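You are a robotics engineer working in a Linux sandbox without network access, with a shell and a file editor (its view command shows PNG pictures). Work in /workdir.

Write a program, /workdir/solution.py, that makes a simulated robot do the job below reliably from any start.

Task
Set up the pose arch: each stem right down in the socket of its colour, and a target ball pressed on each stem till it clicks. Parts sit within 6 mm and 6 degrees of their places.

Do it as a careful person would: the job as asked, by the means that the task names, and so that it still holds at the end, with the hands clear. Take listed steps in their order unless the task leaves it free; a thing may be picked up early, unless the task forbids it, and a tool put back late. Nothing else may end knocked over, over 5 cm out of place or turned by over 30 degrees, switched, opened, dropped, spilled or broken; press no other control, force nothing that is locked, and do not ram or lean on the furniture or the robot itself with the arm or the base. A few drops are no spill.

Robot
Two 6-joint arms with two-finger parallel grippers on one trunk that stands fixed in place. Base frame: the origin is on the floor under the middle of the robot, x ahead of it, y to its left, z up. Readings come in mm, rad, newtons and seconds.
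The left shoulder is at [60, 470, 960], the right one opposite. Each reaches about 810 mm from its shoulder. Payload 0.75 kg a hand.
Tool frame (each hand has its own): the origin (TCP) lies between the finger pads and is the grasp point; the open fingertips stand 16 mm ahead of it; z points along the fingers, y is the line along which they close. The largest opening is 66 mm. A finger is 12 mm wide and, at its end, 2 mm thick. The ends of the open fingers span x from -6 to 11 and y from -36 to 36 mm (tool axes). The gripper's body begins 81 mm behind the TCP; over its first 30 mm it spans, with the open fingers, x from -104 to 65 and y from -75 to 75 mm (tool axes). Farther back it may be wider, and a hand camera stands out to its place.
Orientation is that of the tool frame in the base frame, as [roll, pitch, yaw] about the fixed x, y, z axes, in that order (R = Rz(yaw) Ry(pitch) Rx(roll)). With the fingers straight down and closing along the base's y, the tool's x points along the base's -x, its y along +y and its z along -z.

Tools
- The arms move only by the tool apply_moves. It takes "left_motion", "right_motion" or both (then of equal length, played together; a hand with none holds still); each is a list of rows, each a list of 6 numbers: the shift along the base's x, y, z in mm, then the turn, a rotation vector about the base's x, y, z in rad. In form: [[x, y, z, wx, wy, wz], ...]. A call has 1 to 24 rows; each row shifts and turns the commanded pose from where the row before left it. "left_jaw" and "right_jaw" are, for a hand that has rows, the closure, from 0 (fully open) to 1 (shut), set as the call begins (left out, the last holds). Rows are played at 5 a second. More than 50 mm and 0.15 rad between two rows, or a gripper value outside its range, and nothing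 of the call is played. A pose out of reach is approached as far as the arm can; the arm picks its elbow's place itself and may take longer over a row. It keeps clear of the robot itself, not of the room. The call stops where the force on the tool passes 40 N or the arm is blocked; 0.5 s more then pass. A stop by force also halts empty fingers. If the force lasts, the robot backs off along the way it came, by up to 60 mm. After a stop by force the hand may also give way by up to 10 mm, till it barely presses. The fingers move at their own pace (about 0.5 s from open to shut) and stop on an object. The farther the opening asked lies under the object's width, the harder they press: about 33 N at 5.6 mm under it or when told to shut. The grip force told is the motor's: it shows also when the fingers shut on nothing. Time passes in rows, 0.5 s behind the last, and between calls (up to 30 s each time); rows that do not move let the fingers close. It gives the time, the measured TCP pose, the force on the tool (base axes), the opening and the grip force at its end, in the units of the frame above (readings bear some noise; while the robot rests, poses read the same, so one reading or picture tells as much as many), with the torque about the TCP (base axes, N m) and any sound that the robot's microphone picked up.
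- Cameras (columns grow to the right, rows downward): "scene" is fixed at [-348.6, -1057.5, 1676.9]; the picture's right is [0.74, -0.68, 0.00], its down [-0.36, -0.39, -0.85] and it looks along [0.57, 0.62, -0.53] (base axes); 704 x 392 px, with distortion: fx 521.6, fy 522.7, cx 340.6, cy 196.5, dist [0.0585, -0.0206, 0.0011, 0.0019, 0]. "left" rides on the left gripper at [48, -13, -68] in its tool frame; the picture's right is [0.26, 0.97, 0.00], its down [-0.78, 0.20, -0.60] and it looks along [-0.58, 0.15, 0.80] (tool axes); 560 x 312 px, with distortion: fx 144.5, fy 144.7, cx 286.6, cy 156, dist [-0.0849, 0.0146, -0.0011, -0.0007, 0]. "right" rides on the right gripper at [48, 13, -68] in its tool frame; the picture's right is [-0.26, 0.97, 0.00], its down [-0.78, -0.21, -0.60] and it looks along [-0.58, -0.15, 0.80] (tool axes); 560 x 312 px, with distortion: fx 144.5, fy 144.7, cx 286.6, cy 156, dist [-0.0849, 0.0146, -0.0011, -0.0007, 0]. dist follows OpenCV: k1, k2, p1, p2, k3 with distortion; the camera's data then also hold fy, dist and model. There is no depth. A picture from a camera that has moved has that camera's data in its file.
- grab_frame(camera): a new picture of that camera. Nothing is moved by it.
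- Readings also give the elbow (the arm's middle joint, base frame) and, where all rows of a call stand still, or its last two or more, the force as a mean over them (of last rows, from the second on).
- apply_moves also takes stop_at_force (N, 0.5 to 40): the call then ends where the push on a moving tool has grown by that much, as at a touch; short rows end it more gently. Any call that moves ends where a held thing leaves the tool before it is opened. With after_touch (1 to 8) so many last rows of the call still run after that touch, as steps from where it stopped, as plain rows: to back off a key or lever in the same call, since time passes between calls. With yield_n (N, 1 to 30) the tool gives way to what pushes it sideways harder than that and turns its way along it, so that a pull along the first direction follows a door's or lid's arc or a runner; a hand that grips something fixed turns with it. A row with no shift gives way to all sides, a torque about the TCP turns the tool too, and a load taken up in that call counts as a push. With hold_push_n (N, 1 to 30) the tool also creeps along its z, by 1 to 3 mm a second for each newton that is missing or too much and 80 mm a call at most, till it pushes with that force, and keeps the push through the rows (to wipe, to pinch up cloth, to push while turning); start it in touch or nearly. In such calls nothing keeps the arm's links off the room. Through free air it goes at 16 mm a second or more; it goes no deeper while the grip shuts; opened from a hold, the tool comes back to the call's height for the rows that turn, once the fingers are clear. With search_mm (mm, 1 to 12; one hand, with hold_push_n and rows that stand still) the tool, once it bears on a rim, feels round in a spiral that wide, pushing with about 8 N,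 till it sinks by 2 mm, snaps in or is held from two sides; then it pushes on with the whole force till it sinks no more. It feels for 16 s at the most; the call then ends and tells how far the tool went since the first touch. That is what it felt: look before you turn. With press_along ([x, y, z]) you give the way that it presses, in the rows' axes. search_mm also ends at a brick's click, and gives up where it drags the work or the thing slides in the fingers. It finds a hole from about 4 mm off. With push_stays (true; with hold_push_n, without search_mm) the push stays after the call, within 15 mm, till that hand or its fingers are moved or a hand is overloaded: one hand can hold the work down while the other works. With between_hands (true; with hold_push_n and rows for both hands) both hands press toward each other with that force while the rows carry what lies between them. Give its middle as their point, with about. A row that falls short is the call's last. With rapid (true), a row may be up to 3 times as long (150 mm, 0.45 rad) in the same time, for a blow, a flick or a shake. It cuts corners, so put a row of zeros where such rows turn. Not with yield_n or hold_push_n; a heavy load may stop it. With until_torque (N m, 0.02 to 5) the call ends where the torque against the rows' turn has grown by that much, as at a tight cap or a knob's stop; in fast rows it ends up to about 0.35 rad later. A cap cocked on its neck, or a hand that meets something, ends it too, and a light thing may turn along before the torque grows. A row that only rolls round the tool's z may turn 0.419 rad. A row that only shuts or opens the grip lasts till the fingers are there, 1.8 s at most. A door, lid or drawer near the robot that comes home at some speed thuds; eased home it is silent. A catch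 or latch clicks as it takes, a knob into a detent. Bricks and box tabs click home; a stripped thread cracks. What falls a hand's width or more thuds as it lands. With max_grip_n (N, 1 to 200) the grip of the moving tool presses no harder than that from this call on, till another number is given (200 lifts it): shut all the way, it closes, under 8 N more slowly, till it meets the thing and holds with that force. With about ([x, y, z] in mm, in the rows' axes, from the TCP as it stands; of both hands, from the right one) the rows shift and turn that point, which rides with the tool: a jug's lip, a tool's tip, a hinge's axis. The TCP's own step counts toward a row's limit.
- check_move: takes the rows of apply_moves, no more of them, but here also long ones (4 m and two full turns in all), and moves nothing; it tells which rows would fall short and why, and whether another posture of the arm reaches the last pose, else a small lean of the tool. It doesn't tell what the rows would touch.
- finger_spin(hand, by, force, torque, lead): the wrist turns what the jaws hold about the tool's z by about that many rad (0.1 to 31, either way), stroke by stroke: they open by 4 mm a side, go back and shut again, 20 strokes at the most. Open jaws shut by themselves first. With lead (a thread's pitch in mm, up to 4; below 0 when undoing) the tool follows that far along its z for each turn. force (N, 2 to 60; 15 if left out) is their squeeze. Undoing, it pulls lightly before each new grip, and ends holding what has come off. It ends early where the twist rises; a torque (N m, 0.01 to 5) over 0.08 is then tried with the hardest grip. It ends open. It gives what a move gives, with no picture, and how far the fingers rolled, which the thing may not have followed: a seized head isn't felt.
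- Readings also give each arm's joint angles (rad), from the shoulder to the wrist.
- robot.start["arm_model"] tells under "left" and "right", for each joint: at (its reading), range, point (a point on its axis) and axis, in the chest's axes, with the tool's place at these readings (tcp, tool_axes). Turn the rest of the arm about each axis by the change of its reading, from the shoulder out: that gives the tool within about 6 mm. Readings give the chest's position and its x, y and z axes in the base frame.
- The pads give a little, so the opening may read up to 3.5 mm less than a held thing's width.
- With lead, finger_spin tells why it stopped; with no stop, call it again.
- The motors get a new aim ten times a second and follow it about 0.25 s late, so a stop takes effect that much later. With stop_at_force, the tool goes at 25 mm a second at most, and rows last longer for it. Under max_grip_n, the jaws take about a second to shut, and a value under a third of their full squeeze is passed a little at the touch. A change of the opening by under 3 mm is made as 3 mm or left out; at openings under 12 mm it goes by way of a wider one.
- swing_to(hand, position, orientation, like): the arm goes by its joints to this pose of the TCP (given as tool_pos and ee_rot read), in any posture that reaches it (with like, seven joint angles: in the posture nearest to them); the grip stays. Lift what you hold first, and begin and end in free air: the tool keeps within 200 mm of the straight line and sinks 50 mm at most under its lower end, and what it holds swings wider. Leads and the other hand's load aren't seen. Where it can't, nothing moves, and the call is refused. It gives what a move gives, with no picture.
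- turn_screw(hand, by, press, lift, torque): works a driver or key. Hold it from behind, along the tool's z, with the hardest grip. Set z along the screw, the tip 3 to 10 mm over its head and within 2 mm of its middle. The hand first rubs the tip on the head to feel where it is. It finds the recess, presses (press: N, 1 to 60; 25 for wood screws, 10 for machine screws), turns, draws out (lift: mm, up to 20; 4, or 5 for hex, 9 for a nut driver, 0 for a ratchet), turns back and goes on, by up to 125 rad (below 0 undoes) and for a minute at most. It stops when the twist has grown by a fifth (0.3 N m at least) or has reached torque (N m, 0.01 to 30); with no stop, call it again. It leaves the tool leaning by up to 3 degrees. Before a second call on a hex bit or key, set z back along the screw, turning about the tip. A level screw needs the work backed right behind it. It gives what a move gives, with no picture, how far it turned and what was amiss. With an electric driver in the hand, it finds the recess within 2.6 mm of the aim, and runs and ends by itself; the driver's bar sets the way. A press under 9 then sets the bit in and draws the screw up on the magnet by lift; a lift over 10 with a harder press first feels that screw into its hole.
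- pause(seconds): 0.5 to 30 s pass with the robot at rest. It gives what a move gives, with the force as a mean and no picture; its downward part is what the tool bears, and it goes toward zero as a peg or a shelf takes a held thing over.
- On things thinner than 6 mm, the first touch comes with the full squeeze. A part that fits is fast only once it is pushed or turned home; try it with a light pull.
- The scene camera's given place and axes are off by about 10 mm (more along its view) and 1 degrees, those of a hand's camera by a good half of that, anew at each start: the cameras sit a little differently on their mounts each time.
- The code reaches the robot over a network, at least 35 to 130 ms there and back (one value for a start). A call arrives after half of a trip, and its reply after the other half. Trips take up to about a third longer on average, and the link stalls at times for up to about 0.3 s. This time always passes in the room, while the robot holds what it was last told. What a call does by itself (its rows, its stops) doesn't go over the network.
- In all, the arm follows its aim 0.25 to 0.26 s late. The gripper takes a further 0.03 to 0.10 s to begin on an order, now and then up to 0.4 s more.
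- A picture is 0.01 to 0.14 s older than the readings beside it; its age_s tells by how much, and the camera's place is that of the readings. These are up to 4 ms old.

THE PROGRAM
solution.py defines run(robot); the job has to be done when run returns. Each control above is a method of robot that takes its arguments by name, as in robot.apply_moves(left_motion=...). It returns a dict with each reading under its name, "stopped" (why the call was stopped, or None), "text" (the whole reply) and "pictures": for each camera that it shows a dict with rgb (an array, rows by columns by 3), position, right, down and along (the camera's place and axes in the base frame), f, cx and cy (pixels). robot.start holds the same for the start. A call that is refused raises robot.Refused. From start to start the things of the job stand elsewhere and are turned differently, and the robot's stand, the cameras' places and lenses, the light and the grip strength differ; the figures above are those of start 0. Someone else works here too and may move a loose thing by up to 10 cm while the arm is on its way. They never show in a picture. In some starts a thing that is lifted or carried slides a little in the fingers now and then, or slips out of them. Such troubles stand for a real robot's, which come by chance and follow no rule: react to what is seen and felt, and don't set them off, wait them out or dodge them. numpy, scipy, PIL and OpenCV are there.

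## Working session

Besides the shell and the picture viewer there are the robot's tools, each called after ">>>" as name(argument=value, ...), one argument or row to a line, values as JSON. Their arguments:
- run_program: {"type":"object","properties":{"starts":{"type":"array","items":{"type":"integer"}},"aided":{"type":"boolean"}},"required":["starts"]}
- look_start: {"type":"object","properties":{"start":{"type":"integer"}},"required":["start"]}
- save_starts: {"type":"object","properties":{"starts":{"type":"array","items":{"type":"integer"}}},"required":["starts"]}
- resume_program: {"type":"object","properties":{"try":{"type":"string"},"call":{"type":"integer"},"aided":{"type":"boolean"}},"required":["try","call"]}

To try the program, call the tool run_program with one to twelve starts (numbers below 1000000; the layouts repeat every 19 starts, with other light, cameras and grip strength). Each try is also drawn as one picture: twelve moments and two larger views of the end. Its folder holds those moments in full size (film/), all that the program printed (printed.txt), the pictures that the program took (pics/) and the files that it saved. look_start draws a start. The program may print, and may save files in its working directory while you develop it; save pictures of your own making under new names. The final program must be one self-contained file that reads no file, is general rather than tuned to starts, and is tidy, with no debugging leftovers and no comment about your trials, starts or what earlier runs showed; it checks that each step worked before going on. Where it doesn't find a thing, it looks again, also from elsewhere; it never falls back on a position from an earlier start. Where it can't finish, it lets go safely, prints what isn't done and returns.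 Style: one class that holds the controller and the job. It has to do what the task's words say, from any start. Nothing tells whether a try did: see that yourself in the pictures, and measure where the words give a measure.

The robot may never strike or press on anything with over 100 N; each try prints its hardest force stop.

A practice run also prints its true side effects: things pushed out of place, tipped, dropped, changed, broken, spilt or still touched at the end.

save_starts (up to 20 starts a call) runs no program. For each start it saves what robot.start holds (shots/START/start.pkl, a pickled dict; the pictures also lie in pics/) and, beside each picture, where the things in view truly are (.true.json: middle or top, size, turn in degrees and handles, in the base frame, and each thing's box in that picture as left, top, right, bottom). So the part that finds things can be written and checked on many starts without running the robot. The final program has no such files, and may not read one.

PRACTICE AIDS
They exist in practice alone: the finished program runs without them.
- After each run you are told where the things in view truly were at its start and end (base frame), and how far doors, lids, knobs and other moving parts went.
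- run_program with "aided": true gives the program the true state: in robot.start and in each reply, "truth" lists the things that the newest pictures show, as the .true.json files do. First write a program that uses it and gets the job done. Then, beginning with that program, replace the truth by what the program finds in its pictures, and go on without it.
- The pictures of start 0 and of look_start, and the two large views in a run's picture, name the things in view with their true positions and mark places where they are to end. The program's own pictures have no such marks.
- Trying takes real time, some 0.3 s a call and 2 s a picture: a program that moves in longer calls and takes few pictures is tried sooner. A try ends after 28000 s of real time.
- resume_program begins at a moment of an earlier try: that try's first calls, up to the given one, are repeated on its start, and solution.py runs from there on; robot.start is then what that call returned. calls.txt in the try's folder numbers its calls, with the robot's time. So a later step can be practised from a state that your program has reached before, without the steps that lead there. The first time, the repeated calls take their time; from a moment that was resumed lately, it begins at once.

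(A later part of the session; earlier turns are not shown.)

```bash
cd /workdir && wc -l src/*.py && cat src/e_find.py
```

```text
   264 src/a_geo.py
   112 src/b2_ball.py
   244 src/b_vis.py
   427 src/c_arm.py
    71 src/d_parts.py
   148 src/e_find.py
   117 src/e_plan.py
   264 src/e_work.py
    20 src/z_dev.py
    47 src/z_fault.py
     4 src/z_final.py
    15 src/z_t1.py
    37 src/z_t2.py
    15 src/z_t3.py
    21 src/z_t4.py
    25 src/z_t5.py
    32 src/z_t6.py
    22 src/z_t7.py
    22 src/z_t8.py
    19 src/z_t9.py
  1926 total

    # --- finding loose parts

    def nearer_hand(self, point):
        return "left" if point[1] > self.arch.pose[1, 3] + 30 else "right"

    def look_at(self, point, distance, toward):
        """A picture of a point, taken about this way; none if no hand gets there."""
        for hand in sorted(SIDES, key=lambda hand: hand != self.nearer_hand(point)):
            posture = self.viewpoint(hand, point, distance, toward)
            if posture is not None and self.arms[hand].load is None:
                self.travel(hand, posture)
                return [self.look(hand)]
        return []

    def sweep(self, near, count):
        """Yields up to so many pictures of the table, from one place after another, beginning near a point."""
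        points = [carry(self.arch.pose, (x, y, BALL_RADIUS)) for x in (-190, -20) for y in range(-420, 451, 145)]
        points.sort(key=lambda point: norm(point - near))
        for toward, point in list(product(((0, 0, -1), (0.7, 0, -1)), points))[:count]:
            yield from self.look_at(point, 250, toward)

    def circle(self, point, distance):
        """Pictures of a point from three sides."""
        return [view for toward in ((0.45, 0.5, -1), (0.45, -0.5, -1), (-0.45, 0, -1))
                for view in self.look_at(point, distance, toward)]

    def notice_balls(self, view):
        """Notes the balls in a picture that aren't known yet, and tells if there are any."""
        eye, before = view.pose[:3, 3], len(self.balls)
        for place, merit in ball_candidates(view, self.table, self.blockers(view, self.balls)):
            known = [norm(np.cross(ball.pose[:3, 3] - eye, unit(place - eye))) for ball in self.balls if ball.state != "held"]
            if merit > 0.72 and min(known, default=np.inf) > BALL_RADIUS and angle(eye - place, UP) < 55:
                self.balls.append(new_ball(place))
                print("  noticed", carry(inv(self.arch.pose), place), merit)  # DBG
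        return len(self.balls) > before

    def orient(self, ball, view, centre):
        """Adds what a picture shows of a resting ball's collar to what is known of it, and gives its axis."""
        ball.evidence = ball.evidence + collar_evidence(view, centre, WAYS)
        lowest = centre[2] - self.table + COLLAR_END * WAYS[:, 2] - COLLAR_RADIUS * norm(WAYS[:, :2], axis=1)
        lying, standing = (np.exp(-0.5 * ((angle(WAYS, -UP) - tilt) / 4) ** 2) for tilt in (BALL_TILT, 0))
        resting = 4 * (lying + standing * (centre[2] > self.table + 21)) - np.abs(lowest - np.clip(lowest, -3, 12))
        return -likeliest(WAYS, ball.evidence + resting)

    def examine(self, ball):
        """Sees just how a ball lies; forgets it if it isn't there."""
        views = self.circle(ball.pose[:3, 3], 140)
        centre = locate_sphere(views, ball.pose[:3, 3], (6, 6, 6))
        showing = [view for view in views if roundness(view, centre[None])[0] > 0.3]
        twins = [other for other in self.balls if other.state == "loose" and norm(other.pose[:3, 3] - centre) < 20]
        if len(showing) < 2 or twins:
            self.lose(ball)
        else:
            ball.evidence, ball.state = 0.0, "loose"
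            for view in showing:
                ball.pose = pointing(centre, self.orient(ball, view, locate_sphere([view], centre, (1, 1, 1))))
            print("  examined", carry(inv(self.arch.pose), centre), "tilt", angle(ball.pose[:3, 2], UP).round(), "yaw", np.degrees(np.arctan2(-ball.pose[1, 2], -ball.pose[0, 2])).round(), len(showing), ball.evidence.max().round(1))  # DBG
        for view in views:
            self.notice_balls(view)

    def lose(self, part):
        """Notes that a part isn't at its known pose any more."""
        print("  lost", part.name, carry(inv(self.arch.pose), part.pose[:3, 3]))  # DBG
        self.last_seen, part.pose, part.state = carry(part.pose, part.hull.mean(0)), None, "lost"
        self.balls = [ball for ball in self.balls if ball is not part]

    def find_balls(self):
        """Makes sure of how the loose balls lie, and looks for those that are missing."""
        views, bare = self.sweep(self.last_seen, 28), sum(not stem.crowned for stem in self.stems.values())
        while True:
            glimpsed = [ball for ball in self.balls if ball.state == "glimpsed"]
            if glimpsed:
                self.examine(glimpsed[0])
            elif len(self.balls) >= bare - self.balls_gone:
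                return
            elif (view := next(views, None)) is None:
                self.balls_gone = bare - len(self.balls)
            else:
                self.notice_balls(view)

    def stem_points(self, views, stem, points):
        """The largest cluster of those points that show the stem's colour wherever they are in sight."""
        socket = Record(solids=[solid(carry(socket_mouth(stem.colour), box(32, 32, (-48, 4))))], pose=self.arch.pose)
        in_sight, shown = np.sum([painted(view, stem.colour, points, [socket, self.leaflet]) for view in views], 0)
        return largest_cluster(points[(shown == in_sight) & (shown >= min(len(views), 2))], STEM_LENGTH[stem.colour])

    def find_stem(self, stem):
        """Looks all over the table for a stem that has gone from its place."""
        ground = lattice(range(200, 800, 3), range(-650, 600, 3), self.table + 8).reshape(-1, 3)
        for view in self.sweep(self.last_seen, 28):
            patch = self.stem_points([view], stem, ground[norm(ground - view.pose[:3, 3], axis=1) < 450])
            if len(patch) < 30:
                continue
            middle, views = patch.mean(0), [view]
            views += self.circle(middle, 190)
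            space = lattice(range(-130, 131, 3), range(-130, 131, 3), range(2, 190, 3)).reshape(-1, 3)
            points = self.stem_points(views, stem, space + (*middle[:2], self.table))
            if len(points) < 60:
                continue
            middle, axis = points.mean(0), np.linalg.svd(points - points.mean(0), full_matrices=False)[2][0]
            fits = []
            for way, roll in product((1, -1), (0, 45)):
                pivot = pointing(middle, way * axis)
                start = pivot @ turn("z", roll) @ shift(z=(PIN_LENGTH - STEM_LENGTH[stem.colour]) / 2)
                fits.append(match(self.sights(views[1:], stem), placed(stem, start), pivot, spread((3, 3, 10), (4, 4, 20))))
            best = max(fits, key=lambda found: found.met[0] + 4 * found.met[1])
            print("  found", stem.name, [(f.met, f.seen) for f in fits], to_step(inv(self.arch.pose) @ best.pose) * S6)  # DBG
            if best.share > 0.5:
                return self.settle(stem, best.pose)

    def settle(self, stem, pose):
        """Notes where a stem has come to rest."""
        home = self.socket(stem.colour).pose
        foot, top = carry(inv(home) @ pose, [(0, 0, 0), (0, 0, 60)])
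        stem.pose, stem.state = pose, "loose"
        if foot[2] < 4 and norm(foot[:2]) < 6 and norm(top[:2]) < 6:
            sag = from_step(np.r_[0, 0, 0, np.radians(STEM_LEAN) * unit(np.cross(home[2, :3], UP))])
            stem.pose, stem.state = home @ shift(z=SOCKET_DEPTH / 2) @ sag @ shift(z=-SOCKET_DEPTH / 2), "seated"

    def locate(self, views, part):
        """Where pictures show a part that should be about at its known pose; None if it isn't there."""
        if part.colour is None:
            centre = locate_sphere(views, part.pose[:3, 3], (4, 4, len(views)))
            axes = [self.orient(part, view, centre) for view in views]
            return pointing(centre, axes[-1]) if roundness(views[0], centre[None])[0] > 0.25 else None
        if part.state == "racked":
            found = self.sight(views[0], self.rack, spread(2.5, 0.8))
            pose = part.pose if found is None else found.pose @ rack_cup(part.colour)
            in_sight, shown = painted(views[0], part.colour, carry(pose, part.spine[:-2]), self.blockers(views[0], [part]))
            return pose if 2 * shown.sum() >= in_sight.sum() else None
        pivot = shift(*carry(part.pose, part.spine.mean(0)))
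        found = match(self.sights(views, part), part, pivot, spread((5, 5, len(views)), (1, 1, 8)))
        print("  locate", found.met, found.seen)  # DBG
        return found.pose if found.share > 0.5 and found.count > 15 else None

    def inspect(self, stem):
        """Looks whether a stem still stands right down in its socket."""
        socket = self.socket(stem.colour)
        views = self.look_at(carry(stem.pose, stem.spine[7]), 190, (1, 0, -0.8))
        if views:
            arch = match(self.sights(views, self.arch), self.arch, socket.mouth, spread(4, 1))
            seat = arch.pose @ inv(self.arch.pose) @ stem.pose
            found = match(self.sights(views, stem), placed(stem, seat), seat, spread((0.5, 0.5, 6), 1.5))
            print("  inspect", stem.name, arch.share, found.met, found.seen, to_step(inv(seat) @ found.pose) * S6)  # DBG
            self.settle(stem, stem.pose @ inv(seat) @ found.pose)
            if found.met[0] < 0.3 * found.seen[0]:
                self.lose(stem)
```

```bash
cd /workdir && cat src/e_work.py
```

```text
    # --- handling parts

    def check_grip(self, views):
        """Sees how the load lies between the pads, in pictures that its hand has taken."""
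        hand = views[0].hand
        arm = self.arms[hand]
        if abs(self.width(hand) - arm.load.thickness) > 3:
            raise Setback("the %s is no longer between the pads" % arm.load.name)
        fingers = [Record(solids=finger_solids(self.width(hand))[::2], pose=np.eye(4))]
        sights = [(Record(**{**vars(view), "pose": self.mount(hand)}), fingers) for view in views]
        found = (held_stem(sights, arm.load, arm.grip) if arm.load.colour else
                 held_ball(sights, arm.load, arm.grip, -self.tool(hand)[2, :3]))
        print("  grip %.2f" % found.share, to_step(shift(-PAD_X, 0, -8) @ found.pose @ inv(arm.grip) @ shift(PAD_X, 0, 8)) * S6, "SLID" * int(norm(to_step(inv(arm.grip) @ found.pose) * (1, 1, 1, 30, 30, 0)) > 3))  # DBG
        if found.share > 0.35:
            arm.grip = found.pose

    def take(self, part, hand, grip, stops):
        """Picks a part up, after a last look at it."""
        print("take", part.name, hand, to_step(grip) * S6, stops[0], self.calls)  # DBG
        self.jaws(hand, part.opening)
        self.travel(hand, stops[1])
        views, planned = [self.look(hand)], self.links(hand, stops[0]).tool
        if part.state != "racked":
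            views += self.look_from_sides(hand, self.tool(hand))
        pose = self.locate(views, part)
        if pose is None:
            self.lose(part)
        else:
            part.pose = pose
        if self.notice_balls(views[0]) or pose is None:
            raise Setback("things near the %s aren't where they were" % part.name)
        tool = nearest_spin(part, pose, planned @ grip) @ inv(grip)
        change = to_step(inv(planned) @ tool)
        print("  change", change * S6)  # DBG
        if norm(change[:3]) > 7 or norm(change[3:]) > 0.15:
            raise Setback("the %s lies otherwise than planned for" % part.name)
        self.move(hand, tool @ shift(z=5 - self.BACK))
        for short in (14, 3):
            self.move(hand, tool @ shift(z=-short))
        if not self.bears(hand):
            self.move(hand, tool, within=1.2)
        grip = inv(self.tool(hand)) @ tool @ grip
        self.jaws(hand, 0)
        print("  width", self.width(hand), self.reading[hand + "_grip_force"])  # DBG
        if abs(self.width(hand) - part.thickness) > 2:
            self.jaws(hand, part.opening)
            self.move(hand, tool @ shift(z=-self.BACK))
            self.lose(part)
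            raise Setback("the grip on the %s failed" % part.name)
        up, arm = way_out(part), self.arms[hand]
        arm.load, arm.grip, part.state = part, centred(part, grip), "held"
        self.move(hand, shift(*up * self.RAISE) @ tool)
        self.check_grip([self.look(hand)])

    def release(self, hand, state):
        """Takes the push off, lets the load go and draws the hand back."""
        self.jaws(hand, 0)
        arm, tool = self.arms[hand], self.tool(hand)
        part, arm.load = arm.load, None
        part.pose, part.state = tool @ arm.grip, state
        self.jaws(hand, part.opening)
        self.move(hand, tool @ shift(z=-self.BACK))

    def lay_down(self, hand, goal):
        """Lays the load on the table, where a hand can best take it again to fit it."""
        arm = self.arms[hand]
        part, stops = arm.load, self.plan_laying(hand, goal)
        pose = self.links(hand, stops[0]).tool @ arm.grip
        print("lay", part.name, hand, to_step(inv(self.arch.pose) @ pose @ inv(part.lying)) * S6, self.calls)  # DBG
        self.travel(hand, stops[3])
        view = self.look(hand)
        self.check_grip([view])
        if self.notice_balls(view) or angle(self.carried(hand)[:3, 2], pose[:3, 2]) > 8:
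            raise Setback("the %s can't be laid down as planned" % part.name)
        self.bring(hand, shift(z=12) @ pose)
        self.bring(hand, pose, within=1.2, mm=3)
        self.release(hand, "loose" if part.colour else "glimpsed")

    def take_aim(self, hand, goal):
        """Measures the load and what it goes onto, from several sides. Gives the load's pose when it is home."""
        arm, views = self.arms[hand], [self.look(hand)]

        def seat():
            found = match(self.sights(views, goal.holder), goal.holder, goal.mouth, goal.doubt)
            print("  aim", found.met.sum(), found.seen.sum(), to_step(inv(goal.mouth) @ found.pose @ inv(goal.holder.pose) @ goal.mouth) * S6)  # DBG
            if found.share < 0.3 and len(views) > 1:
                raise Setback("the %s place isn't plain to see" % goal.colour)
            return nearest_spin(arm.load, found.pose @ inv(goal.holder.pose) @ goal.pose, self.carried(hand))

        views += self.look_from_sides(hand, seat() @ shift(z=goal.depth + 22) @ inv(arm.grip))
        self.check_grip(views[1:] or views)
        above = seat() @ shift(z=goal.depth + 9)
        self.bring(hand, above @ shift(z=10))
        self.bring(hand, above)
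        views.append(self.look(hand))
        return seat()

    def push(self, hand, seat, goal):
        """Feeds the load along the seat's axis till it is stuck: gently at first, with force once it has entered.

        Gives its place in the seat's frame after each step.
        """
        places, snaps = [(inv(seat) @ self.carried(hand))[:3, 3]], self.snaps
        step, force = 2.5, 0
        for _ in range(24):
            try:
                path = self.line(hand, seat @ shift(z=places[-1][2] - step) @ inv(self.arms[hand].grip), 2)
                self.follow(hand, path, -force * seat[:3, 2])
            except Setback as setback:
                print(setback)
                return places + [(inv(seat) @ self.carried(hand))[:3, 3]]
            places.append((inv(seat) @ self.carried(hand))[:3, 3])
            print("   push", step, force, places[-1], (seat[:3, 2] @ self.reading[hand + "_contact_force"]).round(1))  # DBG
            entered, stuck = places[-1][2] < goal.entered, places[-2][2] - places[-1][2] < 0.9
            longest = 4.5 if places[-1][2] < goal.depth + 2 else 6.5  # above the rim, only friction holds it back
            if self.snaps > snaps or stuck and (force >= goal.force if entered else step >= longest):
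                break
            step, force = (np.clip(places[-1][2], 3, 10), force + 4 * stuck) if entered else (step + 2 if stuck else 2.5, 0)
        return places

    def feel_in(self, hand, seat, goal, doubt, home):
        """Touches down wherever the hole is likeliest till the load slips in, and tells if it then went home."""
        spots = lattice(np.arange(-9, 9.1, 0.25), np.arange(-9, 9.1, 0.25), 0)[:, :, 0]
        # A camera tells least along its line of sight.
        eye = carry(inv(seat) @ self.tool(hand), self.mount(hand)[:3, 3]) - (0, 0, (inv(seat) @ goal.mouth)[2, 3])
        sight = unit(eye * (1, 1, 0))
        along, across = spots @ sight, spots @ np.cross(sight, UP)
        chance = sum(share / (long * wide) * np.exp(-0.5 * (((along + 0.5) / long) ** 2 + (across / wide) ** 2) / doubt ** 2)
                     for share, long, wide in ((0.8, 1.3, 0.5), (0.2, 2.5, 1.0)))
        hover, drift = goal.depth + 5, np.zeros(3)
        for touch in range(12):
            spot = spots.reshape(-1, 3)[np.argmax(gaussian_filter(chance, 3))]
            aim = seat @ shift(*spot - drift)
            self.bring(hand, aim @ shift(z=hover), within=1.0)
            places = self.push(hand, aim, goal)
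            height = places[-1][2]
            landed = spot - drift + next(place for place in places if place[2] < max(height, goal.depth - 1.5) + 0.5) * (1, 1, 0)
            print("  PECK", goal.colour, hand, "ball" if goal.force > 20 else "stem", touch, "in" if home(height) else "miss", "spot %.2f %.2f at %.2f %.2f z %.2f" % (*[p @ w for p in (spot, landed) for w in (sight, np.cross(sight, UP))], height), "slope %.2f" % (eye[2] / (eye @ sight)), self.calls)  # DBG
            if home(height):
                return True
            if height < goal.entered:
                self.jaws(hand, 0)
            hover, drift = max(height, goal.depth - 1) + 3.5, drift + np.clip(landed - spot, -2, 2) / (1.5 + touch)
            self.bring(hand, aim @ shift(*places[-1][:2], hover), mm=5)
            chance *= 1 - 0.85 / (1 + np.exp((norm(spots - landed, axis=2) - goal.play) / 0.2))
            if touch == 0:  # An error along the line of sight shows in the height of the rim, too.
                chance *= 0.1 + np.exp(-0.5 * (height - goal.depth - along * eye[2] / (eye @ sight)) ** 2)
        self.bring(hand, seat @ shift(z=goal.depth + 20))
        return False

    def insert(self, hand, goal, doubt):
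        """Puts the held stem right down into its socket, and sees that it is there."""
        stem, seat = self.arms[hand].load, self.take_aim(hand, goal)
        if self.feel_in(hand, seat, goal, doubt, lambda height: height < goal.depth / 2):
            self.release(hand, "loose")
            found = match(self.sights([self.look(hand)], stem), placed(stem, seat), seat, spread((0.5, 0.5, 6), 1))
            print("  seated", found.met, found.seen, to_step(inv(seat) @ found.pose) * S6)  # DBG
            self.settle(stem, nearest_spin(stem, goal.pose, seat) @ inv(seat) @ found.pose)
            if found.share < 0.4:
                self.lose(stem)

    def press(self, hand, goal, doubt):
        """Presses the held ball onto its stem till it clicks, and sees that it stays there."""
        ball, seat, snaps = self.arms[hand].load, self.take_aim(hand, goal), self.snaps
        if self.feel_in(hand, seat, goal, doubt, lambda height: self.snaps > snaps):
            self.release(hand, "fitted")
            self.lose(ball)
            crowned = new_stem(goal.colour, crowned=True)
            crowned.pose, crowned.state = goal.holder.pose, "seated"
            found = match(self.sights([self.look(hand)], goal.holder), crowned, goal.mouth, goal.doubt)
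            print("  crowned", found.met, found.seen, to_step(inv(goal.mouth) @ found.pose @ inv(goal.holder.pose) @ goal.mouth) * S6)  # DBG
            if found.met[1:].sum() >= 0.3 * found.seen[1:].sum():
                self.stems[goal.colour] = crowned

    # --- the order of work

    def fetch(self, goal, parts):
        """Takes one of these parts: one that can be fitted at once if there is any."""
        parts = sorted(parts, key=lambda part: norm(part.pose[:3, 3] - goal.pose[:3, 3]))
        for planner, part in product((self.plan_fitting, self.plan_relay), parts):
            plan = planner(part, goal)
            if plan is not None:
                return self.take(part, *plan)
        raise Setback("no hand can take a part for the %s place" % goal.colour)

    def loaded_hand(self):
        """The hand that holds a part, if any; a part that has slipped out is noted as lost."""
        for hand, arm in self.arms.items():
            if arm.load is not None:
                if abs(self.width(hand) - arm.load.thickness) < 3:
                    return hand
                part, arm.load = arm.load, None
                part.pose = self.carried(hand)
                self.lose(part)
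        return None

    def install(self, goal, find_parts, fit_load, done):
        """Fetches and fits one part, trying again after a setback. A part that won't go in is taken anew."""
        tries = 2
        for turns_left in range(22, 0, -1):
            try:
                hand = self.loaded_hand()
                if hand is None:
                    parts = [] if done() or turns_left < 5 else find_parts()
                    if done() or not parts:
                        return
                    tries = 0
                    self.fetch(goal, parts)
                    continue
                arm = self.arms[hand]
                stops = self.first_clear(self.fitting(hand, arm.load, arm.grip[None], goal), 0, 0)
                if stops is None or tries >= 2 or turns_left < 4 or not in_view(arm.load, arm.grip):
                    self.lay_down(hand, goal)
                else:
                    tries += 1
                    self.travel(hand, stops[3])
                    fit_load(hand, goal, 1.6 ** (tries - 1))
            except Setback as setback:
                print(setback)

    def seat_stem(self, colour):
        stem = self.stems[colour]

        def parts():
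            if stem.state == "lost":
                self.find_stem(stem)
            return [stem] * (stem.state != "lost")

        self.install(self.socket(colour), parts, self.insert, lambda: stem.state == "seated")

    def crown_stem(self, colour):
        def parts():
            self.find_balls()
            return [ball for ball in self.balls if ball.state == "loose"]

        if self.stems[colour].state == "seated":
            self.install(self.pin(colour), parts, self.press, lambda: self.stems[colour].crowned)

    def undone(self):
        return (["the %s isn't in its socket" % stem.name for stem in self.stems.values() if stem.state != "seated"] +
                ["the %s has no ball" % stem.name for stem in self.stems.values() if not stem.crowned])

    def run(self):
        try:
            self.survey()
            self.report()  # DBG
            for _ in range(3):
                for colour in ("green", "yellow", "red", "purple", "blue") * 2:
                    self.seat_stem(colour)
                for colour in ("green", "blue", "yellow", "purple", "red"):
                    self.crown_stem(colour)
                for colour in HUES:
                    if self.stems[colour].state == "seated":
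                        with suppress(Setback):
                            self.inspect(self.stems[colour])
                if not self.undone():
                    break
        except Setback as setback:
            print(setback)
        for hand in SIDES:
            with suppress(Setback):
                self.go(hand, self.home(hand))
        print("Not done: " + "; ".join(self.undone()) if self.undone() else "The pose arch is set up.")
```

```bash
cd /workdir && cat src/d_parts.py src/e_plan.py
```

```text
# ------------------------------------------------------------------------ parts and grips

def grip_at(slant, depth, height=0.0, skew=0.0):
    """A part's pose in the tool: its lower end points toward the camera's side, slant degrees off the fingers."""
    return shift(PAD_X, 0, depth) @ turn("y", 180 + slant) @ turn("x", skew) @ shift(z=-height)


def new_stem(colour, crowned=False):
    """A stem, bare or with its ball on.

    Like a ball it has a list of grips; those of quality 0 only serve to lay it where it can be taken better.
    """
    length, solids = STEM_LENGTH[colour], stem_solids(colour)
    grips = [(grip_at(slant, depth, min(length - 22, 66)), 0.3 - 0.003 * abs(slant - 55) - 0.005 * (depth - 6))
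             for slant in ((65, 75) if crowned else (35, 45, 57, 65, 75)) for depth in (6, 13)]
    grips += [(grip_at(slant, 13, height), 0) for slant in (60, 90, 120) for height in (22, length / 2 - 4)]
    spine = np.linspace((0, 0, 0), (0, 0, length), 12)
    hull, lying = (spine[:, None] + box(STEM_WIDTH, STEM_WIDTH, (0,))).reshape(-1, 3), turn("y", -90)
    if crowned:
        top = shift(z=length + COLLAR_END - PIN_LENGTH)
        solids = solids[:1] + [solid(carry(top, body.corners), body.look) for body in ball_solids()]
        hull, lying = np.vstack([hull, carry(top, sphere(BALL_RADIUS, 40))]), shift(z=3) @ turn("y", -86)
    return Record(name=colour + " stem", colour=colour, crowned=crowned, solids=solids, pose=None, state="racked",
                  spine=spine, hull=hull, spins=turn("z", np.arange(0, 360, 90)), thickness=11.2, opening=32.0,
                  grips=np.array([grip for grip, _ in grips]), quality=np.array([quality for _, quality in grips]),
                  lying=shift(z=STEM_WIDTH / 2) @ lying @ shift(z=-length / 2))


def new_ball(centre):
    grips = [(grip_at(slant, depth, 0, skew), 0.3 - 0.003 * abs(slant - 70) - 0.008 * abs(skew) - 0.02 * (depth - 6.5))
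             for slant in (38, 50, 62, 75, 88, 100) for depth, skew in ((6.5, 0), (9, 0), (9, -15), (9, 15))]
    grips += [(grip_at(slant, 9, 0, skew), 0) for slant in (-100, -75, -50, 20, 125) for skew in (0, -15, 15)]
    grips += [(grip_at(slant, 9, 0, skew), 0) for slant in (-75, 75) for skew in (-32, 32)]
    return Record(name="ball", colour=None, solids=ball_solids(), pose=shift(*centre), state="glimpsed", evidence=0.0,
                  hull=np.vstack([sphere(BALL_RADIUS, 40), cylinder(COLLAR_RADIUS, -COLLAR_END, -16)[::3]]),
                  spins=turn("z", np.arange(0, 360, 15)), thickness=26.5, opening=42.0,
                  grips=np.array([grip for grip, _ in grips]), quality=np.array([quality for _, quality in grips]),
                  lying=shift(z=BALL_RADIUS) @ turn("y", -BALL_TILT))


def among(thing, things):
    return any(thing is other for other in things)


def in_view(part, grip):
    """Whether the end that is to be fitted points to where the hand's camera can guide it."""
    way = -grip[:3, 2]
    return way[0] > 0.3 and way[2] > (-0.45 if part.colour is None else 0.1) and abs(way[1]) < 0.42


def way_out(part):
    """The way to lift a part: along its axis if it stands in something, else straight up."""
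    return part.pose[:3, 2] if part.pose[2, 2] > 0.7 else UP


def nearest_spin(part, pose, like):
    """Of the poses that a part's symmetry makes equal to this one, the one that is turned most like another."""
    local = inv(pose) @ like
    degrees = np.degrees(np.arctan2(local[1, 0] - local[0, 1], local[0, 0] + local[1, 1]))
    return pose @ turn("z", degrees if part.colour is None else 90 * round(degrees / 90))


def centred(part, grip):
    """The grip once the closing pads have centred the part between them, and squared it if it is a stem."""
    if part.colour is not None:
        face = grip[:3, :2].T[np.argmax(np.abs(grip[1, :2]))]
        pads = shift(PAD_X, 0, 9)
        grip = pads @ from_step(np.r_[0, 0, 0, np.cross(face, (0, np.sign(face[1]), 0))]) @ inv(pads) @ grip
    return shift(y=-grip[1, 3]) @ grip


    # --- planning

    def options(self, hand, part, poses, grips, up, width):
        """The ways to hold a part at these poses, indexed by pose, grip, and spin and wrist.

        Each has four postures (at the part, drawn back, raised, raised and drawn back), a merit,
        and the height of the hand's lowest point over the table.
        """
        tools = poses[:, None, None] @ part.spins @ inv(grips)[:, None]
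        raised, back = shift(*up * self.RAISE) @ tools, shift(z=-self.BACK)
        q = self.postures(hand, np.stack([tools, tools @ back, raised, raised @ back], -3)).swapaxes(-2, -3)
        merit = np.minimum(ease(q).min(-1), 0.3) - 0.05 * (q[..., 0, 4] < 0)
        points, needs = hand_points(width)
        outer = ConvexHull(points).vertices
        low = (tools[..., 2, :3] @ points[outer].T - needs[outer]).min(-1) + tools[..., 2, 3] - self.table
        merit[~(np.ptp(q, axis=-2).max(-1) < 0.9) | (low < 0.5)[..., None]] = -1
        shape = (len(poses), len(grips), -1)
        return Record(hand=hand, part=part, width=width, q=q.reshape(shape + (4, 6)), merit=merit.reshape(shape),
                      low=np.repeat(low, 2, -1))

    def first_clear(self, options, pose, grip, margin=0):
        """The postures of the best of the options for one pose and grip that keep clear of everything."""
        q, merit = options.q[pose, grip], options.merit[pose, grip]
        rank = (merit - 0.01 * np.nan_to_num(np.abs(q[:, 0] - self.joints(options.hand)).sum(1))
                + 0.025 * np.minimum(options.low[pose, grip], 7))
        best = (-np.inf, None)
        for k in [k for k in np.argsort(-rank) if merit[k] > 0][:10]:
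            if rank[k] < best[0]:
                break
            room = self.room(options.hand, q[k], options.width, skip=[options.part], table=False).min()
            if room > margin and rank[k] - 0.015 * max(14 - room, 0) > best[0]:
                best = rank[k] - 0.015 * max(14 - room, 0), q[k]
        return best[1]

    def fitting(self, hand, part, grips, goal):
        return self.options(hand, part, goal.pose[None], grips, goal.pose[:3, 2], part.opening)

    def spots(self, part, goal):
        """Poses for laying a part on the free table, and how well it could be fitted from each."""
        poses = np.array([self.arch.pose @ shift(x, y) @ turn("z", yaw) @ part.lying
                          for x in (-215, -175, -135) for y in range(-105, 141, 35) for yaw in range(0, 360, 30)])
        points = carry(poses, part.hull).reshape(-1, 3)
        free = np.min([distances(carry(inv(thing.pose), points), body, 80)
                       for thing in self.obstacles([part]) for body in thing.solids], 0).reshape(len(poses), -1).min(1)
        poses, free = poses[free > 18], free[free > 18]
        onward = np.full(len(poses), -1.0)
        for hand in SIDES:
            good = part.grips[part.quality > 0]
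            fitting = self.fitting(hand, part, good, goal)
            works = [k for k in range(len(good)) if self.first_clear(fitting, 0, k) is not None]
            if works:
                taking = self.options(hand, part, poses, good[works], UP, part.opening)
                onward = np.maximum(onward, np.minimum(taking.merit.max(2), fitting.merit.max(2)[:, works]).max(1))
        return poses, np.minimum(onward, 0.005 * free)

    def plan_fitting(self, part, goal, pose=None):
        """A hand, a grip and the postures to take a part (were it at this pose) and fit it at once; or None."""
        grips, choices = part.grips[part.quality > 0], []
        for hand in SIDES:
            taking = (self.options(hand, part, part.pose[None], grips, way_out(part), part.opening) if pose is None else
                      self.options(hand, part, pose[None], grips, UP, part.opening))
            fitting = self.fitting(hand, part, grips, goal)
            merit = np.minimum(taking.merit[0].max(1), fitting.merit[0].max(1))
            choices += [(merit[k] + part.quality[k], k, taking, fitting) for k in np.flatnonzero(merit > 0.04)]
        for margin, (_, k, taking, fitting) in product((8, 0), sorted(choices, key=lambda choice: -choice[0])):
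            stops = self.first_clear(taking, 0, k)
            if stops is not None and self.first_clear(fitting, 0, k, margin) is not None:
                return taking.hand, grips[k], stops
        return None

    def plan_laying(self, hand, goal):
        """The postures to lay the load on the table: if possible flat, and so that it can be fitted from there."""
        part, grip = self.arms[hand].load, self.arms[hand].grip
        poses, onward = self.spots(part, goal)
        hanging = shift(z=self.table + 2 + max(FINGERTIP, carry(grip, part.hull)[:, 2].max())) @ DOWN @ grip
        hanging = np.array([shift(*pose[:2, 3]) @ turn("z", 30 * k) @ hanging for k, pose in enumerate(poses)])
        makeshift = None
        for resting in [shift(z=drop) @ poses for drop in (0.5, 2, 4, 8)] + [hanging]:
            laying = self.options(hand, part, resting, grip[None], UP, part.opening)
            merit = np.minimum(laying.merit.max((1, 2)), np.maximum(onward, 0.001))
            for k in np.argsort(-merit - 0.1 * onward)[:40]:
                stops = self.first_clear(laying, k, 0) if merit[k] > 0 else None
                if stops is not None and onward[k] > 0 and self.plan_fitting(part, goal, poses[k]):
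                    return stops
                makeshift = stops if makeshift is None else makeshift
            if makeshift is not None:
                return makeshift
        raise Setback("there is no place to lay the %s down" % part.name)

    def plan_relay(self, part, goal):
        """A hand, a grip and the postures to take a part and lay it where it can be taken better; or None."""
        poses, onward = self.spots(part, goal)
        best, choices = np.argsort(-onward)[:90], []
        for hand in SIDES:
            taking = self.options(hand, part, part.pose[None], part.grips, way_out(part), part.opening)
            for k in np.flatnonzero(taking.merit[0].max(1) > 0):
                laying = self.options(hand, part, poses[best], part.grips[k:k + 1], UP, part.opening)
                merit = min(taking.merit[0, k].max(), np.minimum(laying.merit.max((1, 2)), onward[best]).max())
                choices.append((max(merit, 0) + 0.5 * part.quality[k] - (merit <= 0), k, taking))
        for _, k, taking in sorted(choices, key=lambda choice: -choice[0]):
            stops = self.first_clear(taking, 0, k)
            if stops is not None:
                return taking.hand, part.grips[k], stops
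        return None

    def socket(self, colour):
        """The goal for a stem: its pose at home, what holds it there, and how it goes in (in mm and N)."""
        mouth = self.arch.pose @ socket_mouth(colour)
        return Record(colour=colour, pose=mouth @ shift(z=-SOCKET_DEPTH), holder=self.arch, mouth=mouth,
                      doubt=spread(2.5, 0.8), depth=SOCKET_DEPTH, entered=SOCKET_DEPTH - 2, play=1.3, force=12)

    def pin(self, colour):
        """The same for the ball on this stem."""
        top = self.stems[colour].pose @ shift(z=STEM_LENGTH[colour])
        return Record(colour=colour, pose=top @ shift(z=COLLAR_END - PIN_LENGTH), holder=self.stems[colour], mouth=top,
                      doubt=spread((2.5, 2.5, 2), (1, 1, 2)), depth=PIN_LENGTH, entered=5.5, play=1.0, force=28)
```

```bash
cd /workdir && cat src/a_geo.py
```

```text
"""Sets up the pose arch: five stems into their sockets, then a target ball onto each stem.

Everything is found by fitting the known shapes of the parts to the pictures of the hand
cameras. The same pictures calibrate the arms. A part that no single hand can both fetch and
fit is laid on the table in between and taken up again.

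Lengths are in mm. A pose is a 4 x 4 matrix; a step is a shift and a rotation vector.
"""
from contextlib import suppress
from itertools import product
from types import SimpleNamespace as Record

import cv2
import numpy as np
from numpy.linalg import inv, norm
from scipy.ndimage import gaussian_filter, gaussian_filter1d, maximum_filter
from scipy.optimize import least_squares
from scipy.spatial import ConvexHull, cKDTree
from scipy.spatial.transform import Rotation

# The robot.
SIDES = {"left": 1, "right": -1}
SHOULDER = np.array([60.0, 470.0, 960.0])
UPPER_ARM, ELBOW_BEND, FOREARM, HAND = 305.94, 0.1974, 300.0, 199.8
JOINT_MIN = np.array([-3.054, -1.815, 0.035, -3.054, -1.833, -3.054])
JOINT_MAX = np.array([3.054, 1.222, 3.107, 3.054, 2.199, 3.054])
JOINT_SAG = np.array([0, 3.1, 3.1, 3.0, 3.0, 0]) * 1e-3  # rad for each N m of weight
JOINT_PLAY = np.array([5.0, 6.5, 8.0, 2.5, 3.0, 2.5]) * 1e-3  # rad, lost to friction
JOINT_PLAY_LOADED = np.array([0, 1.0, 0, 0, 0, 0]) * 1e-3  # and this for each N m
JOINT_STIFFNESS = np.array([43, 265, 227, 65, 140, 25])  # N m for each rad
JOINT_LEVER = np.array([550, 550, 400, 150, 200, 60])  # mm at the tool for each rad
WIDEST = 66.0
FINGERTIP = 15.25
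PAD_X = 3.0
# Where the left hand first looks from, and the right one mirrored: x, y, z, and tilt and yaw in degrees.
STATIONS = (((330, 330, 1020, 15, 15), (360, 170, 1030, 25, -25), (360, 20, 1020, 15, -55)),
            ((380, 60, 1040, 25, -30), (400, 250, 1030, 20, -45), (360, 400, 1020, 20, -15)),
            ((280, 280, 1000, 10, 0), (290, 120, 1020, 20, 10), (300, -40, 1040, 20, -30)))

# The parts.
TABLE = 740.0
HUES = {"red": 0, "yellow": 47, "green": 137, "blue": 216, "purple": 280}
STEM_LENGTH = {"green": 124, "red": 84, "blue": 104, "purple": 84, "yellow": 104}  # in rack order
SOCKET_TILT = {"red": (-36, 0), "yellow": (-18, -18), "green": (0, 0), "blue": (18, -18), "purple": (36, 0)}
STEM_WIDTH, PIN_LENGTH, PIN_RADIUS, SOCKET_DEPTH = 11.9, 9.3, 3.0, 28.5
STEM_LEAN = 1.3  # degrees that it sags in a slanting socket
BALL_RADIUS, COLLAR_RADIUS, COLLAR_START, COLLAR_END = 14.0, 8.0, 11.6, 24.0
BALL_TILT = 75.0  # degrees off upright, when it lies on sphere and collar
PLATE_TOP = np.array([(-24, -132, 6), (24, -132, 6), (24, 132, 6), (-24, 132, 6)], float)  # of the balls' peg plate
LEAFLET_FACE = np.array([(0, -210, 0), (135, -210, 265), (135, 210, 265), (0, 210, 0)], float)

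Setback = RuntimeError  # raised where a step did not work out; it may be tried again


# ---------------------------------------------------------------------------------- poses

def shift(x=0.0, y=0.0, z=0.0):
    pose = np.eye(4)
    pose[:3, 3] = x, y, z
    return pose


def turn(axis, degrees):
    i, j = {"x": (1, 2), "y": (2, 0), "z": (0, 1)}[axis]
    cos, sin = np.cos(np.radians(degrees)), np.sin(np.radians(degrees))
    poses = np.tile(np.eye(4), np.shape(degrees) + (1, 1))
    poses[..., i, i], poses[..., i, j], poses[..., j, i], poses[..., j, j] = cos, -sin, sin, cos
    return poses


def from_step(steps):
    steps = np.asarray(steps, float)
    poses = np.zeros(steps.shape[:-1] + (4, 4))
    poses[..., :3, :3] = Rotation.from_rotvec(steps[..., 3:]).as_matrix()
    poses[..., :3, 3], poses[..., 3, 3] = steps[..., :3], 1
    return poses


def to_step(poses):
    return np.concatenate([poses[..., :3, 3], Rotation.from_matrix(poses[..., :3, :3]).as_rotvec()], -1)


def carry(pose, points):
    return np.asarray(points, float) @ np.swapaxes(pose[..., :3, :3], -1, -2) + (
        pose[:3, 3] if pose.ndim == 2 else pose[..., None, :3, 3])


def unit(vectors):
    return vectors / (norm(vectors, axis=-1, keepdims=True) + 1e-12)


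def angle(a, b):
    return np.degrees(np.arccos(np.clip(np.sum(unit(a) * unit(b), -1), -1, 1)))


def pointing(place, axis):
    """A pose at a place whose z goes along an axis."""
    return from_step(np.r_[place, unit(np.cross(UP, axis) + (1e-9, 0, 0)) * np.radians(angle(UP, axis))])


def spread(mm, degrees):
    """The uncertainty of a pose, as a step."""
    return np.r_[np.broadcast_to(mm, 3), np.radians(np.broadcast_to(degrees, 3))]


DOWN, UP = turn("y", 180), np.array([0.0, 0.0, 1.0])


# ----------------------------------------------------------------------------- kinematics

def links(hand, q):
    """The arm at joint angles q: its joints' places and axes, and the pose of the tool."""
    a, bend = np.degrees(np.moveaxis(q, -1, 0)), np.degrees(ELBOW_BEND)
    base = shift(*SHOULDER * (1, SIDES[hand], 1)) @ turn("z", a[0])
    elbow = base @ turn("y", a[1] + bend) @ shift(z=UPPER_ARM)
    wrist = elbow @ turn("y", a[2] - bend) @ shift(z=FOREARM) @ turn("z", a[3])
    tool = wrist @ turn("y", a[4]) @ turn("z", a[5]) @ shift(z=HAND)
    joints = ((base, 2), (base, 1), (elbow, 1), (wrist, 2), (wrist, 1), (tool, 2))
    return Record(tool=tool, points=np.stack([frame[..., :3, 3] for frame, _ in joints], -2),
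                  axes=np.stack([frame[..., :3, axis] for frame, axis in joints], -2))


def postures(hand, poses):
    """The two sets of joint angles (wrist bent either way) for each pose; NaN if out of reach."""
    wrist = poses[..., :3, 3] - HAND * poses[..., :3, 2] - SHOULDER * (1, SIDES[hand], 1)
    span = norm(wrist, axis=-1)
    swing = np.arctan2(wrist[..., 1], wrist[..., 0])
    with np.errstate(invalid="ignore"):
        bend = np.arccos((span ** 2 - UPPER_ARM ** 2 - FOREARM ** 2) / (2 * UPPER_ARM * FOREARM))
    lean = np.arccos(wrist[..., 2] / span) - np.arctan2(FOREARM * np.sin(bend), UPPER_ARM + FOREARM * np.cos(bend))
    cs, ss, cp, sp = np.cos(swing), np.sin(swing), np.cos(lean + bend), np.sin(lean + bend)
    forearm = np.stack([cs * cp, ss * cp, -sp, -ss, cs, 0 * cs, cs * sp, ss * sp, cp], -1)
    m = forearm.reshape(span.shape + (3, 3)) @ poses[..., :3, :3]
    return np.stack([np.stack([swing, lean - ELBOW_BEND, bend + ELBOW_BEND,
                               np.arctan2(way * m[..., 1, 2], way * m[..., 0, 2]),
                               way * np.arccos(np.clip(m[..., 2, 2], -1, 1)),
                               np.arctan2(way * m[..., 2, 1], -way * m[..., 2, 0])], -1) for way in (1, -1)], -2)


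def nearest_posture(hand, pose, near):
    both = postures(hand, pose)
    return both[np.argmin(np.abs(both - near).sum(1))]


def ease(q):
    """How far (rad) a posture is from the joint limits, the stretched arm and the straight wrist."""
    limits = np.minimum(q - JOINT_MIN, JOINT_MAX - q).min(-1) - 0.04
    return np.nan_to_num(np.minimum(limits, np.minimum(q[..., 2] - 0.45, np.abs(q[..., 4]) - 0.2)), nan=-1)


def weight(hand, q):
    """The torque (N m) of the arm's own weight on each joint, for each of several postures."""
    arm = links(hand, q)
    masses = ((0.8, arm.points[:, 1:3].mean(1, keepdims=True), 1), (0.75, arm.points[:, 2:4].mean(1, keepdims=True), 2),
              (0.8, carry(arm.tool, [[-8, 0, -115]]), 5))
    return sum(kg * 9.81e-3 * (np.cross(centre - arm.points, [0, 0, -1]) * arm.axes).sum(2) * (np.arange(6) <= last)
               for kg, centre, last in masses)


# --------------------------------------------------------------------------------- shapes

def lattice(xs, ys, zs):
    """The points of a grid, indexed by x, y and z."""
    return np.stack(np.meshgrid(xs, ys, zs, indexing="ij"), -1).astype(float)


def box(x, y, z):
    """The corners of a box; each argument is a (from, to) pair or a centred size."""
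    return np.array(list(product(*[(-s / 2, s / 2) if np.isscalar(s) else s for s in (x, y, z)])), float)


def cylinder(radius, low, high):
    around = np.arange(24) * np.pi / 12
    return np.array([(radius * np.cos(a), radius * np.sin(a), z) for a in around for z in (low, high)])


def sphere(radius, count):
    z, around = (np.arange(count) + 0.5) * 2 / count - 1, np.arange(count) * np.pi * (3 - 5 ** 0.5)
    return radius * np.c_[np.sqrt(1 - z * z) * np.cos(around), np.sqrt(1 - z * z) * np.sin(around), z]


WAYS = sphere(1, 1500)


def solid(corners, look=None):
    """A convex body. Its look is a colour, 'dark', 'plain', or None if its edges are not to be used."""
    hull = ConvexHull(corners)
    face, corner = np.nonzero(hull.neighbors > np.arange(len(hull.neighbors))[:, None])
    normals = np.stack([hull.equations[face, :3], hull.equations[hull.neighbors[face, corner], :3]], 1)
    ends = corners[np.stack([hull.simplices[face, (corner + k) % 3] for k in (1, 2)], 1)]
    real = normals.prod(1).sum(1) < 0.99999
    centre = corners.mean(0)
    return Record(look=look, corners=corners, ends=ends[real], normals=normals[real], centre=centre,
                  radius=norm(corners - centre, axis=1).max(), planes=np.unique(hull.equations.round(5), axis=0))


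def socket_mouth(colour):
    """The pose of a socket's mouth on the arch, whose origin is on the table under its middle."""
    across, lean = SOCKET_TILT[colour]
    return shift(z=-148.2) @ turn("x", across) @ shift(z=210) @ turn("y", lean) @ shift(z=31.5)


def arch_solids():
    arc = np.linspace(-1, 1, 33) * np.arccos(158 / 209.9)
    body = np.array([(x, 209.9 * np.sin(a), 209.9 * np.cos(a) - 148.7) for x in (-25.9, 25.9) for a in arc])
    return [solid(box(118.5, 347.8, (0, 9.4)), "plain"), solid(body, "plain")] + [
        solid(carry(socket_mouth(colour), box(24.4, 24.4, (-44, 0))), colour) for colour in HUES]


def rack_cup(colour):
    """The pose of a stem's foot in the rack."""
    return shift(0, 45 * (list(STEM_LENGTH).index(colour) - 2), 6)


def rack_solids():
    return [solid(box(49.4, 249.4, (0, 6)), "plain")] + [
        solid(carry(rack_cup(colour), box(21.5, 21.5, (0, 19.8))), "plain") for colour in HUES]


def stem_solids(colour):
    """A stem has its origin in its foot and its z toward the pin."""
    shoulder = STEM_LENGTH[colour] - PIN_LENGTH
    return [solid(box(STEM_WIDTH, STEM_WIDTH, (0, shoulder)), colour),
            solid(cylinder(PIN_RADIUS, shoulder - 1, STEM_LENGTH[colour]), "plain")]


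def ball_solids():
    """A ball has its origin in the sphere's middle and its collar toward -z."""
    return [solid(sphere(BALL_RADIUS, 400), "plain"), solid(cylinder(COLLAR_RADIUS, -COLLAR_END, -COLLAR_START), "plain")]


def finger_section(z, width, side, margin=0.0):
    """The corners of a finger's cross-section at z, in the tool's frame."""
    levels = (-81, -30, FINGERTIP)
    x_low, x_high, inner, outer = (np.interp(z, levels, values) for values in (
        (-24, -17.6, -1.7), (24, 17.4, 8.25), (4.4, 4.4, 0), (44, 21.5, 1.9)))
    return box((x_low - margin, x_high + margin), side * (width / 2 + np.array([inner - margin, outer + margin])), (z,))


def finger_solids(width):
    """The fingers' front parts, whose shape is exact, and a generous hull of the rest."""
    return [solid(np.vstack([finger_section(z, width, side, margin) for z, margin in sections]), look)
            for side in (1, -1)
            for sections, look in ((((FINGERTIP, 0), (-24, 0)), "dark"), (((-21, 1), (-45, 5), (-81, 5)), None))]


def hand_points(width):
    """Points on the hand, each with the room that it needs."""
    fingers = np.vstack([finger_section(z, width, side) for side in (1, -1) for z in np.linspace(FINGERTIP, -81, 14)])
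    body = np.array(list(product(np.linspace(-35, 35, 5), np.linspace(-75, 75, 9), (-81, -111))) +
                    list(product(np.linspace(-104, 65, 11), (-28, 0, 28), (-81, -110, -140))) +
                    list(product((40, 62), (-30, -10, 10, 30), (-62,))), float)
    points = np.vstack([fingers, body])
    return points, np.interp(points[:, 2], (-81, 5, FINGERTIP), (8, 1, 0))


def distances(points, body, reach):
    """How far points lie outside a solid; right where this is under reach, else too little."""
    far = norm(points - body.centre, axis=1) - body.radius
    close = far < reach
    if len(body.planes) < 100 and close.any():
        far[close] = (points[close] @ body.planes[:, :3].T + body.planes[:, 3]).max(1)
    return far
```

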